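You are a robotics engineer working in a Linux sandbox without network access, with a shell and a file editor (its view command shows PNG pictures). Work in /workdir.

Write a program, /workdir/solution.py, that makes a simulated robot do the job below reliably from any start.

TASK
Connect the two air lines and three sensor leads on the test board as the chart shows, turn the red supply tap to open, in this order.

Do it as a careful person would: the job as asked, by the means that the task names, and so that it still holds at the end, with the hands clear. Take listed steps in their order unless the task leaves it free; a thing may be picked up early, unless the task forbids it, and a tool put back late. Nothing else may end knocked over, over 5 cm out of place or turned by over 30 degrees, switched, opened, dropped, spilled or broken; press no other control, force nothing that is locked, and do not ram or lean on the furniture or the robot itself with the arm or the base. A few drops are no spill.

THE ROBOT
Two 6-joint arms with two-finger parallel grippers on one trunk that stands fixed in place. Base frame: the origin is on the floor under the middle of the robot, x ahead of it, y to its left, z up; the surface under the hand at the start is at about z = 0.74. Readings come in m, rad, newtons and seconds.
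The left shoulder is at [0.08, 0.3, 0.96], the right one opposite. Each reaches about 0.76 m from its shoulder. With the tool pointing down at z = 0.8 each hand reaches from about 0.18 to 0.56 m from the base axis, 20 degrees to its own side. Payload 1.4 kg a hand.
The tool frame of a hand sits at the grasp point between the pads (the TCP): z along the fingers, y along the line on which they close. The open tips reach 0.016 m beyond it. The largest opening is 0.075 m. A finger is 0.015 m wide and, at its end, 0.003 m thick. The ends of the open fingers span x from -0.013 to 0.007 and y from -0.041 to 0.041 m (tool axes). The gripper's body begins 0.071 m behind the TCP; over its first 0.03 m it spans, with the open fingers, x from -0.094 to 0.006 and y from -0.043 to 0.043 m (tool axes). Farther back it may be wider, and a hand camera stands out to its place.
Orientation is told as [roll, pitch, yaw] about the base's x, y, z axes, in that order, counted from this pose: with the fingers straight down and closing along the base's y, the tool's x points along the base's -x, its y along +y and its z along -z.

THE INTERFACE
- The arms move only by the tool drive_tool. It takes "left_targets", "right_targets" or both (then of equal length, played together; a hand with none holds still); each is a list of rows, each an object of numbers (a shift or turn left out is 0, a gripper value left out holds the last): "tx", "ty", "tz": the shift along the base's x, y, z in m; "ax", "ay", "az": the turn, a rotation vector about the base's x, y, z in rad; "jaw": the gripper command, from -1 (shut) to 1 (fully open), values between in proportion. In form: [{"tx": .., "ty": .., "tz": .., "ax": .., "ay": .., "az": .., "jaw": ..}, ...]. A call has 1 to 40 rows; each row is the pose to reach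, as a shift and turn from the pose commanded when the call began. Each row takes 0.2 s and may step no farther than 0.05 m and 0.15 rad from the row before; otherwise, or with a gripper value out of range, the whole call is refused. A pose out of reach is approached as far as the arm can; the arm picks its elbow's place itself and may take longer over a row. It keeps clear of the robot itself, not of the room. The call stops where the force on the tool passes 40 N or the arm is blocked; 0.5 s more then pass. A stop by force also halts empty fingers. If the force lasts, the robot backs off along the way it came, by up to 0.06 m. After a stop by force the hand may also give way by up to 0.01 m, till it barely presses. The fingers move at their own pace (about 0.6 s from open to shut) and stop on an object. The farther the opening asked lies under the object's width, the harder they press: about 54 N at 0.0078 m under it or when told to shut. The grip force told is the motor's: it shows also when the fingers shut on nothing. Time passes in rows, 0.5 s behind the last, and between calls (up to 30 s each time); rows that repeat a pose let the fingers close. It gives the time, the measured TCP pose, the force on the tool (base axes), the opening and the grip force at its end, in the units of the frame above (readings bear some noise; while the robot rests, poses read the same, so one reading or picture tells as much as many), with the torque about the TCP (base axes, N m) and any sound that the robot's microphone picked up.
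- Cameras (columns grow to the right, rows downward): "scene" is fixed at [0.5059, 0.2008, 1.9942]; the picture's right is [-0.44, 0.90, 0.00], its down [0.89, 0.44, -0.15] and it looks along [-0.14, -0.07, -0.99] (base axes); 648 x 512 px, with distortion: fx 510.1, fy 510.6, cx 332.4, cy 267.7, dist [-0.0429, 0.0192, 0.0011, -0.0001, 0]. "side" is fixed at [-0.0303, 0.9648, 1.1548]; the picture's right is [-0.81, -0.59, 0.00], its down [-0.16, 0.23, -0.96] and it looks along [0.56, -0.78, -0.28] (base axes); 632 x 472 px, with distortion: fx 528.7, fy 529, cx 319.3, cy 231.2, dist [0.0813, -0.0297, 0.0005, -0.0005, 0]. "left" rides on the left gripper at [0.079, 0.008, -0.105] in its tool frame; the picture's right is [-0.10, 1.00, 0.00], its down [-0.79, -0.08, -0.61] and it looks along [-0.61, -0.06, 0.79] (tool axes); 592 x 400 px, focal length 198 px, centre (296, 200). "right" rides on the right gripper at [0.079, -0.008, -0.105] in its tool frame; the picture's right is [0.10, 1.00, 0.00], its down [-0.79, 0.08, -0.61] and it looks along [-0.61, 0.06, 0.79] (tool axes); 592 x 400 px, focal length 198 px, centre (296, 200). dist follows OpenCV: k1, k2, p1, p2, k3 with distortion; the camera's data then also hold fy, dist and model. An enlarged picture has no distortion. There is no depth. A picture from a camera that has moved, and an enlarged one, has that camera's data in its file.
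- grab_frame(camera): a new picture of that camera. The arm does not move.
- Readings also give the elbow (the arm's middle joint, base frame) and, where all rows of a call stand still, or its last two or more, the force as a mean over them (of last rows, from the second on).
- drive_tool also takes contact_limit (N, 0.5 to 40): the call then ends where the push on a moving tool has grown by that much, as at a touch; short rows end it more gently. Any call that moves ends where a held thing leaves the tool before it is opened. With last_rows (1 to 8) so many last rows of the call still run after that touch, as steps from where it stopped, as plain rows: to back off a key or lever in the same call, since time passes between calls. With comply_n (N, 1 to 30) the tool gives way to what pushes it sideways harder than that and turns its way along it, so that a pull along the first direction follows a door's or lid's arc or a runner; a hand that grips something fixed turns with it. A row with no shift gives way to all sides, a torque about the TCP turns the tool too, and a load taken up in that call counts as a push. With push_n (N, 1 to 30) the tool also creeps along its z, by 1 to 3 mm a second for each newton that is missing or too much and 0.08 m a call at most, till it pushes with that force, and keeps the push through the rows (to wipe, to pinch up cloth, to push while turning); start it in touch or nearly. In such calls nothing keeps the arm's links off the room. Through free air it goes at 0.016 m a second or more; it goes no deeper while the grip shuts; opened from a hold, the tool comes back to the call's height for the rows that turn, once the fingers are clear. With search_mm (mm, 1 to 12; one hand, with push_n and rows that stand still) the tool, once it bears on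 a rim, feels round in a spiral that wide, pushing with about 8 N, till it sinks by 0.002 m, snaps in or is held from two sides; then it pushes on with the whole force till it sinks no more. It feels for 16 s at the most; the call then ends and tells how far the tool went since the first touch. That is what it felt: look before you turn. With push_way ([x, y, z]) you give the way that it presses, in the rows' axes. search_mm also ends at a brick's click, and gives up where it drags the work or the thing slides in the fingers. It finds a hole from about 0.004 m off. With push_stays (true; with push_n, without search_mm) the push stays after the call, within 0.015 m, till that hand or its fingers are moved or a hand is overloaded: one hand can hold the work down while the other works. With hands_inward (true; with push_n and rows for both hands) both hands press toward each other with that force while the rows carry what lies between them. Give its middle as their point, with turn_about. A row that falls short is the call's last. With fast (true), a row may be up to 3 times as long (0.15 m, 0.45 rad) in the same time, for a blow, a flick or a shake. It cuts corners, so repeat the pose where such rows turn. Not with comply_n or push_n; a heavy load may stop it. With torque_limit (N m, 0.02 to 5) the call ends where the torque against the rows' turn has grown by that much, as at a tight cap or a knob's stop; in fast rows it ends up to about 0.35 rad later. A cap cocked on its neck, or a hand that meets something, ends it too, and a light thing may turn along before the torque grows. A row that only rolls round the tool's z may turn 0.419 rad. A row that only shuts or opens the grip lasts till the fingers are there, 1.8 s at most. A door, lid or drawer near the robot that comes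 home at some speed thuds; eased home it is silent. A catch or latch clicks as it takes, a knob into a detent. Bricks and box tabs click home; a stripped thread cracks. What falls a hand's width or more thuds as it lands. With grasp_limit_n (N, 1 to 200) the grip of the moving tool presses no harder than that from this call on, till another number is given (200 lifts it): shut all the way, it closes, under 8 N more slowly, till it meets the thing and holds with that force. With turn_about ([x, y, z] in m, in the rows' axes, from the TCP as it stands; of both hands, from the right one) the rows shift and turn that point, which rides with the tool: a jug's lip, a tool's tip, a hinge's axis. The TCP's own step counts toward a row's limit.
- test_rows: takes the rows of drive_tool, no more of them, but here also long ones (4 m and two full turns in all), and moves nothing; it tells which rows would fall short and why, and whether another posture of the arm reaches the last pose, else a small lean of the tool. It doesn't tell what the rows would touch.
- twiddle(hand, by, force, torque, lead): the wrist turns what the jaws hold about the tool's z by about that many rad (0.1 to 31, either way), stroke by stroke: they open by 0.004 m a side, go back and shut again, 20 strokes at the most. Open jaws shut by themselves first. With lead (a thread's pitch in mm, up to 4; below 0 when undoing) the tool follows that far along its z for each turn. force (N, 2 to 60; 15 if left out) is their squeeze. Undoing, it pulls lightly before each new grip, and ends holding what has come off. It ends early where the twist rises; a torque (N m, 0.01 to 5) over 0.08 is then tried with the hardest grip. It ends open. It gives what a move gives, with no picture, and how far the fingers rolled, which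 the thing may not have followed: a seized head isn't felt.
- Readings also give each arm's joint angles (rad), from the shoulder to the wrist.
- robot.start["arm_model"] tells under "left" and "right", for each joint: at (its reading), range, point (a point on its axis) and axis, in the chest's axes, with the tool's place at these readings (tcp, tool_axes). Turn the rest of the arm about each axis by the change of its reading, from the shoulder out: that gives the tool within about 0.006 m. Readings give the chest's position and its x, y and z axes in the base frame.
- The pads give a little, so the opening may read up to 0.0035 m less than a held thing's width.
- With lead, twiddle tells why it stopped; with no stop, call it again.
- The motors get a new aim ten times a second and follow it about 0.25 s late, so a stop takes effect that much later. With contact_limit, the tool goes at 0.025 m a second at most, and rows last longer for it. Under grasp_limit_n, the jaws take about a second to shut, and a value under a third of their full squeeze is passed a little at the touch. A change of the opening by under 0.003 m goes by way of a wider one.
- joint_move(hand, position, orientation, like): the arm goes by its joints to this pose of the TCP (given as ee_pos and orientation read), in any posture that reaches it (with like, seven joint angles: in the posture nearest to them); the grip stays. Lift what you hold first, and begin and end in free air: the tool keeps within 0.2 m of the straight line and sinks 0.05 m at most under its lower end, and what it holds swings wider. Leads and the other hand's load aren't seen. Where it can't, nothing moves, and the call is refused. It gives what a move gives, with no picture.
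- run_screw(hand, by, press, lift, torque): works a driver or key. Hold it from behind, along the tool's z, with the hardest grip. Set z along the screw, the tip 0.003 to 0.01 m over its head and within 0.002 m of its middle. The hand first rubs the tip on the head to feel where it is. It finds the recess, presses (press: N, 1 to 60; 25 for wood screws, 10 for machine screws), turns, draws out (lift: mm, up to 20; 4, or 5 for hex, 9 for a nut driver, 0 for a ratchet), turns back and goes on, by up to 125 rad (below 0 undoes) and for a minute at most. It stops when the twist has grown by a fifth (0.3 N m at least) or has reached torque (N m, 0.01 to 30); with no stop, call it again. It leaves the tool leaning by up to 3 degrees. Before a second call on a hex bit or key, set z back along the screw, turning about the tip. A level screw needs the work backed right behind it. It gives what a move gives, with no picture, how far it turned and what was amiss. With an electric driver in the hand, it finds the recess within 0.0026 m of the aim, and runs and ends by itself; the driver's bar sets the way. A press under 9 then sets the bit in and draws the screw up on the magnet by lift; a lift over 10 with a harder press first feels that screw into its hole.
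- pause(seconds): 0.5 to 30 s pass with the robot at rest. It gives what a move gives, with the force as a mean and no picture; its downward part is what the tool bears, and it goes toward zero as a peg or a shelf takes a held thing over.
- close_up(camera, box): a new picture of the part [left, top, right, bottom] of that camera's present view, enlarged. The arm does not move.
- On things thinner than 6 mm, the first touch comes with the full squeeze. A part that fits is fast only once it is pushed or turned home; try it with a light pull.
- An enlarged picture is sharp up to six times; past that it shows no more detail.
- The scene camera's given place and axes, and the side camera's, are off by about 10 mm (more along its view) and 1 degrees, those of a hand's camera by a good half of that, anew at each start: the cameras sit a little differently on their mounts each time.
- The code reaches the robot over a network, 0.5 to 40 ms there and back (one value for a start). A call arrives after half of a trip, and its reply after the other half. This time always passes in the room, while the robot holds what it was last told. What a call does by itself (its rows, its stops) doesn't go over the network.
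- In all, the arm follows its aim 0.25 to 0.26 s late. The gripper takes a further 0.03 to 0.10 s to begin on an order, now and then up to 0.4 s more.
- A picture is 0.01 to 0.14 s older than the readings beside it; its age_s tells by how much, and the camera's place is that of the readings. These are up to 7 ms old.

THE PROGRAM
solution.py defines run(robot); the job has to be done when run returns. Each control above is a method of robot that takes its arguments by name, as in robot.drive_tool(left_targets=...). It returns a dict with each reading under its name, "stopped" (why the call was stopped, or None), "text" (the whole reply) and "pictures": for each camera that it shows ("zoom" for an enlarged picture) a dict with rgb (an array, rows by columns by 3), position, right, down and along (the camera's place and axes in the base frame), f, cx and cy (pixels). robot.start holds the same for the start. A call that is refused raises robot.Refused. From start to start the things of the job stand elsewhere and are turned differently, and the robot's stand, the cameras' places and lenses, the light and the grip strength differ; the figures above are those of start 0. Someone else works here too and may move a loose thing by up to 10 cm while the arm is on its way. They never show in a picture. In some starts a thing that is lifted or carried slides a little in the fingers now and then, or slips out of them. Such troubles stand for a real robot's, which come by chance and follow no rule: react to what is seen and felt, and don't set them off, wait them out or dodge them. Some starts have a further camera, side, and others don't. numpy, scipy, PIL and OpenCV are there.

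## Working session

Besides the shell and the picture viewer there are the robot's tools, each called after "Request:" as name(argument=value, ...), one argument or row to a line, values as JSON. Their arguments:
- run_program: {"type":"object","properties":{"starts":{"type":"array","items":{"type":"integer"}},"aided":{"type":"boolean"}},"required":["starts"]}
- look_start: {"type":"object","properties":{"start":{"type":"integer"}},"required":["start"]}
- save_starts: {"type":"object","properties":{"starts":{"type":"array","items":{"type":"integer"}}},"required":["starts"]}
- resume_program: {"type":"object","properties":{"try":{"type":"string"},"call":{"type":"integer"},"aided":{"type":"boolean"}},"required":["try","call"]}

Start 0 reads:
clock: 0.0
left_ee_pos: [0.3969, 0.2996, 0.8832]
left_orientation: [0.009, -0.004, -0.021]
left_wrist_force: [-0.6, -0.5, 0.1]
left_torque: [-0.03, 0.0, -0.02]
left_width: 0.075
left_gripper_force: 0.1
left_joint angles: [0.007, 0.464, 0.0, 1.637, 1.037, 1.58, -0.012]
left_elbow: [0.1971, 0.2987, 1.1934]
right_ee_pos: [0.3587, -0.4952, 0.8863]
right_orientation: [-0.005, -0.014, -0.019]
right_wrist_force: [0.4, -0.2, 0.0]
right_torque: [0.0, 0.0, -0.01]
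right_width: 0.0748
right_gripper_force: 0.1
right_joint angles: [-0.52, 0.503, 0.0, 1.566, 1.058, 1.569, -0.501]
right_elbow: [0.19, -0.3758, 1.1934]
chest position: [0.0, 0.0, 0.9598]
chest axes: [[1.0, 0.0, 0.0], [0.0, 1.0, 0.0], [0.0, 0.0, 1.0]]
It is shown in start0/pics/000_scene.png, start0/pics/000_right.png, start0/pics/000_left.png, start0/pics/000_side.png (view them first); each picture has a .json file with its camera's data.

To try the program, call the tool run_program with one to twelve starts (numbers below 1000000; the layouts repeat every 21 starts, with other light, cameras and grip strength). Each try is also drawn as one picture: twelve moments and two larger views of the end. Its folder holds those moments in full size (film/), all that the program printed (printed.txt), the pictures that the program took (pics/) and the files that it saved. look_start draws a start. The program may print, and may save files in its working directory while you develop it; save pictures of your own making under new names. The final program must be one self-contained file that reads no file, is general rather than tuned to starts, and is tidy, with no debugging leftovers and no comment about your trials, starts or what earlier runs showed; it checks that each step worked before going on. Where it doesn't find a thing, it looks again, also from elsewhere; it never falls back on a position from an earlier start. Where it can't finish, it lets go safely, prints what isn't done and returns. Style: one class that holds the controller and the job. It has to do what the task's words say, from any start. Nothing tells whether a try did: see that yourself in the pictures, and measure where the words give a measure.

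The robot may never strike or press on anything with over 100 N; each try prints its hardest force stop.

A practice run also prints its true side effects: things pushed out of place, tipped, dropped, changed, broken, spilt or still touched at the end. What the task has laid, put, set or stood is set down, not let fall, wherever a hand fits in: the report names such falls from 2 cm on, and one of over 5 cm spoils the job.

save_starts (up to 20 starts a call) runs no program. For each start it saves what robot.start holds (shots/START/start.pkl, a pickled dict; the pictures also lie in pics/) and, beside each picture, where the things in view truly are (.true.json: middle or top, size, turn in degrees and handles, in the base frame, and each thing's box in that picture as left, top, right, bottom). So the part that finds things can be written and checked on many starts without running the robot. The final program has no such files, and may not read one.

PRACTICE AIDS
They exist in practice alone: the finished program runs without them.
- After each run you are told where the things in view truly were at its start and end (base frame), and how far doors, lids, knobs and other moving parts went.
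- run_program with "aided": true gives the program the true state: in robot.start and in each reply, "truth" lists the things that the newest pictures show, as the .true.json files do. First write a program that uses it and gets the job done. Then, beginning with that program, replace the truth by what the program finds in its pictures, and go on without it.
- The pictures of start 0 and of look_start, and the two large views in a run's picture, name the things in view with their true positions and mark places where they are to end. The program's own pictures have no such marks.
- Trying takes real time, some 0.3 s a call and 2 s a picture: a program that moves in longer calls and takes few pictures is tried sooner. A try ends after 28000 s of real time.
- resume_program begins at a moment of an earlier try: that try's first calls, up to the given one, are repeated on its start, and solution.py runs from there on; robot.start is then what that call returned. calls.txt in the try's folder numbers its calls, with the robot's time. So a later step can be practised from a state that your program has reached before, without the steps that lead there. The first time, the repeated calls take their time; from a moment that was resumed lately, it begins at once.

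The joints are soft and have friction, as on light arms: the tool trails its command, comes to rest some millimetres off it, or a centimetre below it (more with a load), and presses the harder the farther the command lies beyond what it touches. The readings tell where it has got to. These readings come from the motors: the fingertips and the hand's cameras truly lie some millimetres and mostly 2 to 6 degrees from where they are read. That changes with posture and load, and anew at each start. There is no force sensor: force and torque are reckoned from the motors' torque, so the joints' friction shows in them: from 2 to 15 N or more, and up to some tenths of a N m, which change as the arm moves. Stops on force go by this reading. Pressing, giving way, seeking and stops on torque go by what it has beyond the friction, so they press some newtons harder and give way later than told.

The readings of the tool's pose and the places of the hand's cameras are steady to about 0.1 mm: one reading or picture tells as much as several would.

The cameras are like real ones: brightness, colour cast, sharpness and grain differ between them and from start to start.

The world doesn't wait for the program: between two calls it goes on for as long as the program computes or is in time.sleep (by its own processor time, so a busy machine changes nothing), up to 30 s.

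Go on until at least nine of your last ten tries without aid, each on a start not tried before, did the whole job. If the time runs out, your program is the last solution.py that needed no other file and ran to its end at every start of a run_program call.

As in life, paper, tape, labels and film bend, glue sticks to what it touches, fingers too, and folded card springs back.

```bash
cd /workdir; ls -laR . | head -50; nproc; free -g; python3 -c "import cv2, numpy, scipy; print(cv2.__version__, numpy.__version__, scipy.__version__)"; python3 --version; pip list 2>/dev/null
```

```text
.:
total 16
drwxr-xr-x  4 agent agent 4096 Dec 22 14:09 .
drwxr-xr-x 22 root  root  4096 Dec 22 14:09 ..
drwxr-xr-x  2 agent agent 4096 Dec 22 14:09 pics
drwxr-xr-x  3 agent agent 4096 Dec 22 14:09 start0

./pics:
total 8
drwxr-xr-x 2 agent agent 4096 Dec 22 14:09 .
drwxr-xr-x 4 agent agent 4096 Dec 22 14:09 ..

./start0:
total 12
drwxr-xr-x 3 agent agent 4096 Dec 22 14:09 .
drwxr-xr-x 4 agent agent 4096 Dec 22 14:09 ..
drwxr-xr-x 2 agent agent 4096 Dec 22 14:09 pics

./start0/pics:
total 1484
drwxr-xr-x 2 agent agent   4096 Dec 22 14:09 .
drwxr-xr-x 3 agent agent   4096 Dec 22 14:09 ..
-rw-r--r-- 1 agent agent    198 Jan  1  1970 000_left.json
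-rw-r--r-- 1 agent agent 311752 Jan  1  1970 000_left.png
-rw-r--r-- 1 agent agent    198 Jan  1  1970 000_right.json
-rw-r--r-- 1 agent agent 293203 Jan  1  1970 000_right.png
-rw-r--r-- 1 agent agent    275 Jan  1  1970 000_scene.json
-rw-r--r-- 1 agent agent 466899 Jan  1  1970 000_scene.png
-rw-r--r-- 1 agent agent    279 Jan  1  1970 000_side.json
-rw-r--r-- 1 agent agent 416143 Jan  1  1970 000_side.png
2
               total        used        free      shared  buff/cache   available
Mem:               3           0           3           0           0           3
Swap:              0           0           0
4.12.0 2.3.5 1.16.1
Python 3.13.15
```

View /workdir/start0/pics/000_scene.png

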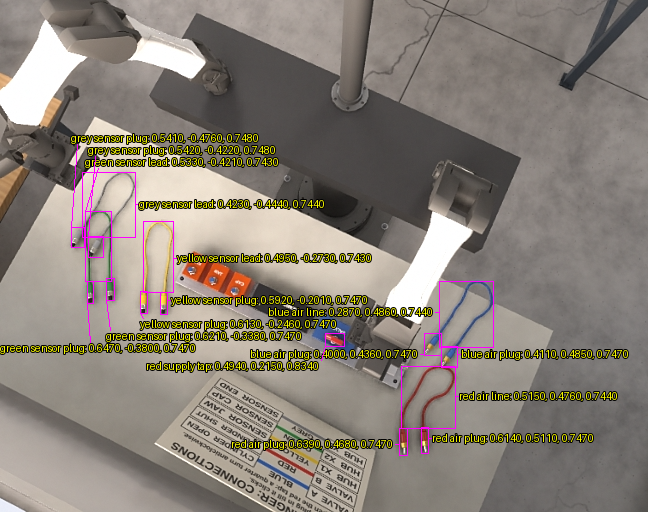

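View /workdir/start0/pics/000_right.png

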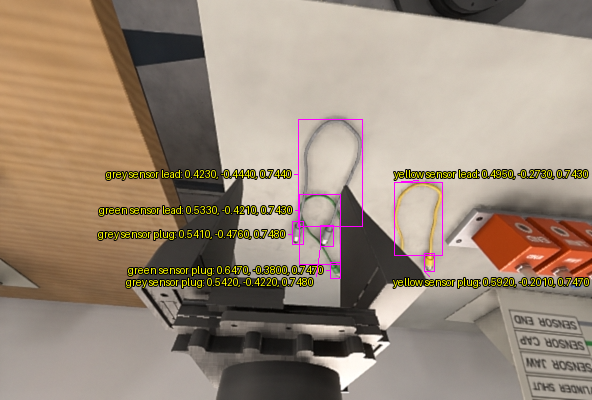

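View /workdir/start0/pics/000_left.png

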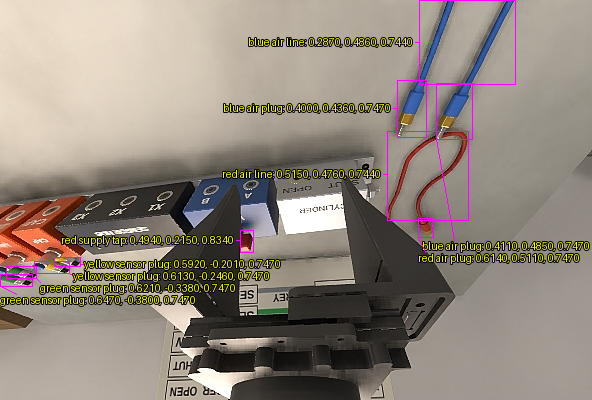

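View /workdir/start0/pics/000_side.png

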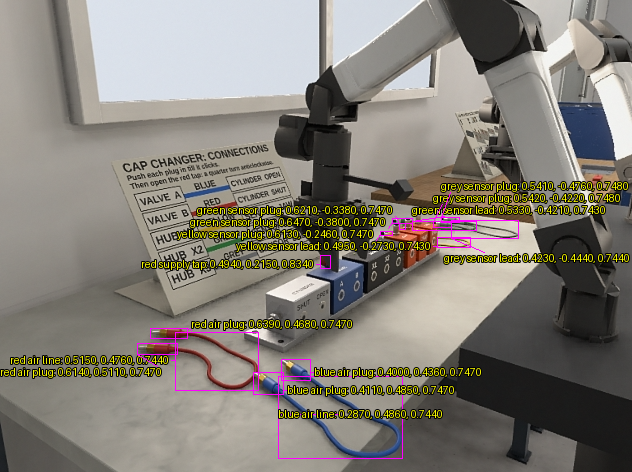

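Request:
save_starts(
  starts=[0,1,2,3,4,5,6,7,8,9,10,11,12,13,14,15,16,17,18,19],
)

```text
shots/0: start.pkl, pics/000_scene.true.json, pics/000_right.true.json, pics/000_left.true.json, pics/000_side.true.json
shots/1: start.pkl, pics/000_scene.true.json, pics/000_right.true.json, pics/000_left.true.json, pics/000_side.true.json
shots/2: start.pkl, pics/000_scene.true.json, pics/000_right.true.json, pics/000_left.true.json, pics/000_side.true.json
shots/3: start.pkl, pics/000_scene.true.json, pics/000_right.true.json, pics/000_left.true.json, pics/000_side.true.json
shots/4: start.pkl, pics/000_scene.true.json, pics/000_right.true.json, pics/000_left.true.json, pics/000_side.true.json
shots/5: start.pkl, pics/000_scene.true.json, pics/000_right.true.json, pics/000_left.true.json, pics/000_side.true.json
shots/6: start.pkl, pics/000_scene.true.json, pics/000_right.true.json, pics/000_left.true.json, pics/000_side.true.json
shots/7: start.pkl, pics/000_scene.true.json, pics/000_right.true.json, pics/000_left.true.json, pics/000_side.true.json
shots/8: start.pkl, pics/000_scene.true.json, pics/000_right.true.json, pics/000_left.true.json, pics/000_side.true.json
shots/9: start.pkl, pics/000_scene.true.json, pics/000_right.true.json, pics/000_left.true.json, pics/000_side.true.json
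shots/10: start.pkl, pics/000_scene.true.json, pics/000_right.true.json, pics/000_left.true.json, pics/000_side.true.json
shots/11: start.pkl, pics/000_scene.true.json, pics/000_right.true.json, pics/000_left.true.json, pics/000_side.true.json
shots/12: start.pkl, pics/000_scene.true.json, pics/000_right.true.json, pics/000_left.true.json, pics/000_side.true.json
shots/13: start.pkl, pics/000_scene.true.json, pics/000_right.true.json, pics/000_left.true.json, pics/000_side.true.json
shots/14: start.pkl, pics/000_scene.true.json, pics/000_right.true.json, pics/000_left.true.json, pics/000_side.true.json
shots/15: start.pkl, pics/000_scene.true.json, pics/000_right.true.json, pics/000_left.true.json, pics/000_side.true.json
shots/16: start.pkl, pics/000_scene.true.json, pics/000_right.true.json, pics/000_left.true.json, pics/000_side.true.json
shots/17: start.pkl, pics/000_scene.true.json, pics/000_right.true.json, pics/000_left.true.json, pics/000_side.true.json
shots/18: start.pkl, pics/000_scene.true.json, pics/000_right.true.json, pics/000_left.true.json, pics/000_side.true.json
shots/19: start.pkl, pics/000_scene.true.json, pics/000_right.true.json, pics/000_left.true.json, pics/000_side.true.json
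```

Request:
save_starts(
  starts=[20,21,22,23,24,25,26,27,28,29,30,31,32,33,34,35,36,37,38,39],
)

```text
shots/20: start.pkl, pics/000_scene.true.json, pics/000_right.true.json, pics/000_left.true.json, pics/000_side.true.json
shots/21: start.pkl, pics/000_scene.true.json, pics/000_right.true.json, pics/000_left.true.json, pics/000_side.true.json
shots/22: start.pkl, pics/000_scene.true.json, pics/000_right.true.json, pics/000_left.true.json, pics/000_side.true.json
shots/23: start.pkl, pics/000_scene.true.json, pics/000_right.true.json, pics/000_left.true.json, pics/000_side.true.json
shots/24: start.pkl, pics/000_scene.true.json, pics/000_right.true.json, pics/000_left.true.json, pics/000_side.true.json
shots/25: start.pkl, pics/000_scene.true.json, pics/000_right.true.json, pics/000_left.true.json, pics/000_side.true.json
shots/26: start.pkl, pics/000_scene.true.json, pics/000_right.true.json, pics/000_left.true.json, pics/000_side.true.json
shots/27: start.pkl, pics/000_scene.true.json, pics/000_right.true.json, pics/000_left.true.json, pics/000_side.true.json
shots/28: start.pkl, pics/000_scene.true.json, pics/000_right.true.json, pics/000_left.true.json, pics/000_side.true.json
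shots/29: start.pkl, pics/000_scene.true.json, pics/000_right.true.json, pics/000_left.true.json, pics/000_side.true.json
shots/30: start.pkl, pics/000_scene.true.json, pics/000_right.true.json, pics/000_left.true.json, pics/000_side.true.json
shots/31: start.pkl, pics/000_scene.true.json, pics/000_right.true.json, pics/000_left.true.json, pics/000_side.true.json
shots/32: start.pkl, pics/000_scene.true.json, pics/000_right.true.json, pics/000_left.true.json, pics/000_side.true.json
shots/33: start.pkl, pics/000_scene.true.json, pics/000_right.true.json, pics/000_left.true.json, pics/000_side.true.json
shots/34: start.pkl, pics/000_scene.true.json, pics/000_right.true.json, pics/000_left.true.json, pics/000_side.true.json
shots/35: start.pkl, pics/000_scene.true.json, pics/000_right.true.json, pics/000_left.true.json, pics/000_side.true.json
shots/36: start.pkl, pics/000_scene.true.json, pics/000_right.true.json, pics/000_left.true.json, pics/000_side.true.json
shots/37: start.pkl, pics/000_scene.true.json, pics/000_right.true.json, pics/000_left.true.json, pics/000_side.true.json
shots/38: start.pkl, pics/000_scene.true.json, pics/000_right.true.json, pics/000_left.true.json, pics/000_side.true.json
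shots/39: start.pkl, pics/000_scene.true.json, pics/000_right.true.json, pics/000_left.true.json, pics/000_side.true.json
```

```bash
cd /workdir; cat shots/0/pics/000_scene.true.json; echo; python3 -c "
import pickle,pprint
d=pickle.load(open('shots/0/start.pkl','rb'))
for k,v in d.items():
    if k=='pictures':
        for c,p in v.items(): print(c,{a:(b.shape if a=='rgb' else b) for a,b in p.items()})
    else: print(k); pprint.pprint(v,width=200)
"
```

```text
{"time_s": 0.0, "things": [{"name": "blue air line", "centre": [0.287, 0.486, 0.744], "corners": [[0.228, 0.524, 0.743], [0.214, 0.474, 0.742], [0.373, 0.442, 0.747], [0.384, 0.491, 0.747]], "top_z": 0.747, "box": [439, 281, 493, 347]}, {"name": "blue air plug", "centre": [0.411, 0.485, 0.747], "size": [0.015, 0.015, 0.06], "yaw": -102.0, "tilt": 90, "foot_top_z": [0.74, 0.755], "box": [441, 346, 457, 367]}, {"name": "blue air plug", "centre": [0.4, 0.436, 0.747], "size": [0.015, 0.015, 0.06], "yaw": -102.0, "tilt": 90, "foot_top_z": [0.74, 0.755], "box": [424, 333, 441, 355]}, {"name": "red air line", "centre": [0.515, 0.476, 0.744], "corners": [[0.448, 0.516, 0.743], [0.446, 0.469, 0.743], [0.615, 0.454, 0.747], [0.59, 0.498, 0.747]], "top_z": 0.747, "box": [401, 366, 455, 428]}, {"name": "red air plug", "centre": [0.614, 0.511, 0.747], "size": [0.015, 0.015, 0.06], "yaw": -60.0, "tilt": 90, "foot_top_z": [0.74, 0.755], "box": [421, 427, 428, 453]}, {"name": "red air plug", "centre": [0.639, 0.468, 0.747], "size": [0.015, 0.015, 0.06], "yaw": -60.0, "tilt": 90, "foot_top_z": [0.74, 0.755], "box": [399, 428, 407, 455]}, {"name": "yellow sensor lead", "centre": [0.495, -0.273, 0.743], "corners": [[0.569, -0.211, 0.747], [0.422, -0.279, 0.742], [0.431, -0.32, 0.742], [0.59, -0.257, 0.747]], "top_z": 0.747, "box":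 [143, 221, 173, 292]}, {"name": "yellow sensor plug", "centre": [0.592, -0.201, 0.747], "size": [0.015, 0.015, 0.055], "yaw": -66.0, "tilt": 90, "foot_top_z": [0.74, 0.755], "box": [160, 292, 167, 314]}, {"name": "yellow sensor plug", "centre": [0.613, -0.246, 0.747], "size": [0.015, 0.015, 0.055], "yaw": -66.0, "tilt": 90, "foot_top_z": [0.74, 0.755], "box": [140, 291, 147, 313]}, {"name": "green sensor lead", "centre": [0.533, -0.421, 0.743], "corners": [[0.599, -0.351, 0.747], [0.457, -0.443, 0.742], [0.483, -0.476, 0.742], [0.626, -0.393, 0.747]], "top_z": 0.747, "box": [85, 211, 111, 281]}, {"name": "green sensor plug", "centre": [0.621, -0.338, 0.747], "size": [0.015, 0.015, 0.055], "yaw": -58.0, "tilt": 90, "foot_top_z": [0.74, 0.755], "box": [106, 278, 114, 300]}, {"name": "green sensor plug", "centre": [0.647, -0.38, 0.747], "size": [0.015, 0.015, 0.055], "yaw": -58.0, "tilt": 90, "foot_top_z": [0.74, 0.755], "box": [87, 281, 93, 303]}, {"name": "grey sensor lead", "centre": [0.423, -0.444, 0.744], "corners": [[0.516, -0.42, 0.748], [0.36, -0.415, 0.742], [0.348, -0.462, 0.742], [0.516, -0.475, 0.748]], "top_z": 0.748, "box": [82, 172, 135, 237]}, {"name": "grey sensor plug", "centre": [0.542, -0.422, 0.748], "size": [0.015, 0.015, 0.055], "yaw": -93.0, "tilt": 89, "foot_top_z": [0.739, 0.756], "box": [88, 236, 103, 257]}, {"name": "grey sensor plug", "centre": [0.541, -0.476, 0.748], "size": [0.015, 0.015, 0.055], "yaw": -91.0, "tilt": 89, "foot_top_z": [0.739, 0.756], "box": [71, 227, 84, 247]}, {"name": "red supply tap", "centre": [0.494, 0.215, 0.834], "handles": [[0.494, 0.215, 0.836]], "moves": "turns", "axis": [0.0, 0.0, 1.0], "pivot": [0.494, 0.215, 0.818], "now": 0.0, "shut_open": [0.0, 90.0], "box": [325, 333, 344, 346]}]}
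stopped
None
text
('clock: 0.0\n'
 'left_ee_pos: [0.3969, 0.2996, 0.8832]\n'
 'left_orientation: [0.009, -0.004, -0.021]\n'
 'left_wrist_force: [-0.6, -0.5, 0.1]\n'
 'left_torque: [-0.03, 0.0, -0.02]\n'
 'left_width: 0.075\n'
 'left_gripper_force: 0.1\n'
 'left_joint angles: [0.007, 0.464, 0.0, 1.637, 1.037, 1.58, -0.012]\n'
 'left_elbow: [0.1971, 0.2987, 1.1934]\n'
 'right_ee_pos: [0.3587, -0.4952, 0.8863]\n'
 'right_orientation: [-0.005, -0.014, -0.019]\n'
 'right_wrist_force: [0.4, -0.2, 0.0]\n'
 'right_torque: [0.0, 0.0, -0.01]\n'
 'right_width: 0.0748\n'
 'right_gripper_force: 0.1\n'
 'right_joint angles: [-0.52, 0.503, 0.0, 1.566, 1.058, 1.569, -0.501]\n'
 'right_elbow: [0.19, -0.3758, 1.1934]\n'
 'chest position: [0.0, 0.0, 0.9598]\n'
 'chest axes: [[1.0, 0.0, 0.0], [0.0, 1.0, 0.0], [0.0, 0.0, 1.0]]')
clock
0.0
left_ee_pos
[0.3969, 0.2996, 0.8832]
left_orientation
[0.009, -0.004, -0.021]
left_wrist_force
[-0.6, -0.5, 0.1]
left_torque
[-0.03, 0.0, -0.02]
left_width
0.075
left_gripper_force
0.1
left_joint angles
[0.007, 0.464, 0.0, 1.637, 1.037, 1.58, -0.012]
left_elbow
[0.1971, 0.2987, 1.1934]
right_ee_pos
[0.3587, -0.4952, 0.8863]
right_orientation
[-0.005, -0.014, -0.019]
right_wrist_force
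[0.4, -0.2, 0.0]
right_torque
[0.0, 0.0, -0.01]
right_width
0.0748
right_gripper_force
0.1
right_joint angles
[-0.52, 0.503, 0.0, 1.566, 1.058, 1.569, -0.501]
right_elbow
[0.19, -0.3758, 1.1934]
chest position
[0.0, 0.0, 0.9598]
chest axes
[[1.0, 0.0, 0.0], [0.0, 1.0, 0.0], [0.0, 0.0, 1.0]]
scene {'position': array([0.5059, 0.2008, 1.9942]), 'right': array([-0.4423,  0.8969,  0.    ]), 'down': array([ 0.8861,  0.437 , -0.1542]), 'along': array([-0.1383, -0.0682, -0.988 ]), 'f': 510.1, 'cx': 332.4, 'cy': 267.7, 'fy': 510.6, 'dist': array([-0.0429,  0.0192,  0.0011, -0.0001,  0.    ]), 'model': 'radial', 'age_s': 0.041, 'rgb': (512, 648, 3)}
right {'position': array([ 0.2776, -0.5005,  0.9899]), 'right': array([-0.0789,  0.9969, -0.0066]), 'down': array([0.7802, 0.0659, 0.622 ]), 'along': array([ 0.6205,  0.0439, -0.783 ]), 'f': 198.3, 'cx': 296.0, 'cy': 200.0, 'age_s': 0.028, 'rgb': (400, 592, 3)}
left {'position': array([0.3173, 0.309 , 0.9877]), 'right': array([0.1169, 0.9931, 0.0091]), 'down': array([ 0.7834, -0.0978,  0.6138]), 'along': array([ 0.6105, -0.0646, -0.7895]), 'f': 198.3, 'cx': 296.0, 'cy': 200.0, 'age_s': 0.052, 'rgb': (400, 592, 3)}
side {'position': array([-0.0303,  0.9648,  1.1548]), 'right': array([-0.8089, -0.5879,  0.    ]), 'down': array([-0.1648,  0.2267, -0.9599]), 'along': array([ 0.5644, -0.7765, -0.2803]), 'f': 528.7, 'cx': 319.3, 'cy': 231.2, 'fy': 529.0, 'dist': array([ 0.0813, -0.0297,  0.0005, -0.0005,  0.    ]), 'model': 'radial', 'age_s': 0.039, 'rgb': (472, 632, 3)}
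arm_model
{'left': {'at': [0.00733, 0.46496, 0.0, 1.6366, 1.03673, 1.57917, -0.01274],
          'axis': [[0.0, 0.0, -1.0], [0.0073, 1.0, 0.0], [0.0, 0.0, 0.0], [0.0073, 1.0, 0.0], [0.0073, 1.0, 0.0], [1.0, -0.0073, 0.0034], [-0.0034, -0.0083, 1.0]],
          'point': [[0.06, 0.3, -0.0409], [0.08, 0.2998, 0.0], [0.08, 0.2998, 0.0], [0.1984, 0.299, 0.236], [0.44, 0.2972, 0.1637], [0.4798, 0.2969, 0.0898], [0.4404, 0.2975, 0.0544]],
          'range': [[-2.58309, 3.01942], [-1.53589, 2.05949], [0.0, 0.0], [0.03491, 3.05433], [-1.53589, 1.53589], [0.03491, 3.10669], [-2.05949, 2.05949]],
          'slides': [False, False, False, False, False, False, False],
          'tcp': [0.3969, 0.2995, -0.0767],
          'tool_axes': [[-0.9998, 0.0201, -0.0033], [0.0201, 0.9998, 0.0084], [0.0034, 0.0083, -1.0]]},
 'right': {'at': [-0.52046, 0.50265, 0.0, 1.56626, 1.05767, 1.56905, -0.50143],
           'axis': [[0.0, 0.0, 1.0], [0.4972, 0.8676, 0.0], [0.0, 0.0, 0.0], [0.4972, 0.8676, 0.0], [0.4972, 0.8676, 0.0], [-0.8675, 0.4972, -0.0149], [0.0138, -0.0059, -0.9999]],
           'point': [[0.06, -0.3, -0.0409], [0.0774, -0.3099, 0.0], [0.0774, -0.3099, 0.0], [0.1877, -0.3732, 0.2313], [0.3993, -0.4944, 0.167], [0.4345, -0.5146, 0.0936], [0.4007, -0.4952, 0.0577]],
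           'range': [[-2.58309, 3.01942], [-1.53589, 2.05949], [0.0, 0.0], [0.03491, 3.05433], [-1.53589, 1.53589], [0.03491, 3.10669], [-2.05949, 2.05949]],
           'slides': [False, False, False, False, False, False, False],
           'tcp': [0.3586, -0.4952, -0.0739],
           'tool_axes': [[-0.9997, 0.0189, -0.0139], [0.019, 0.9998, -0.0057], [0.0138, -0.0059, -0.9999]]}}
```

```bash
cd /workdir; mkdir -p tmp; cat > tmp/mont.py <<'E'
import pickle,cv2,numpy as np,sys
def load(s): return pickle.load(open(f'/workdir/shots/{s}/start.pkl','rb'))
def mont(ims,n,path):
    h=max(i.shape[0] for i in ims); w=max(i.shape[1] for i in ims)
    R=(len(ims)+n-1)//n
    M=np.zeros((R*h,n*w,3),np.uint8)
    for k,i in enumerate(ims): M[k//n*h:k//n*h+i.shape[0],k%n*w:k%n*w+i.shape[1]]=i
    cv2.imwrite(path,M[...,::-1])
if __name__=='__main__':
    for cam in ['scene','side']:
      for b in range(0,24,6):
        ims=[]
        for s in range(b,b+6):
            i=load(s)['pictures'][cam]['rgb'].copy(); cv2.putText(i,str(s),(5,25),0,0.9,(255,255,0),2); ims.append(i)
        mont(ims,3,f'tmp/m_{cam}_{b}.png')
E
python3 tmp/mont.py
```

```text
(no output)
```

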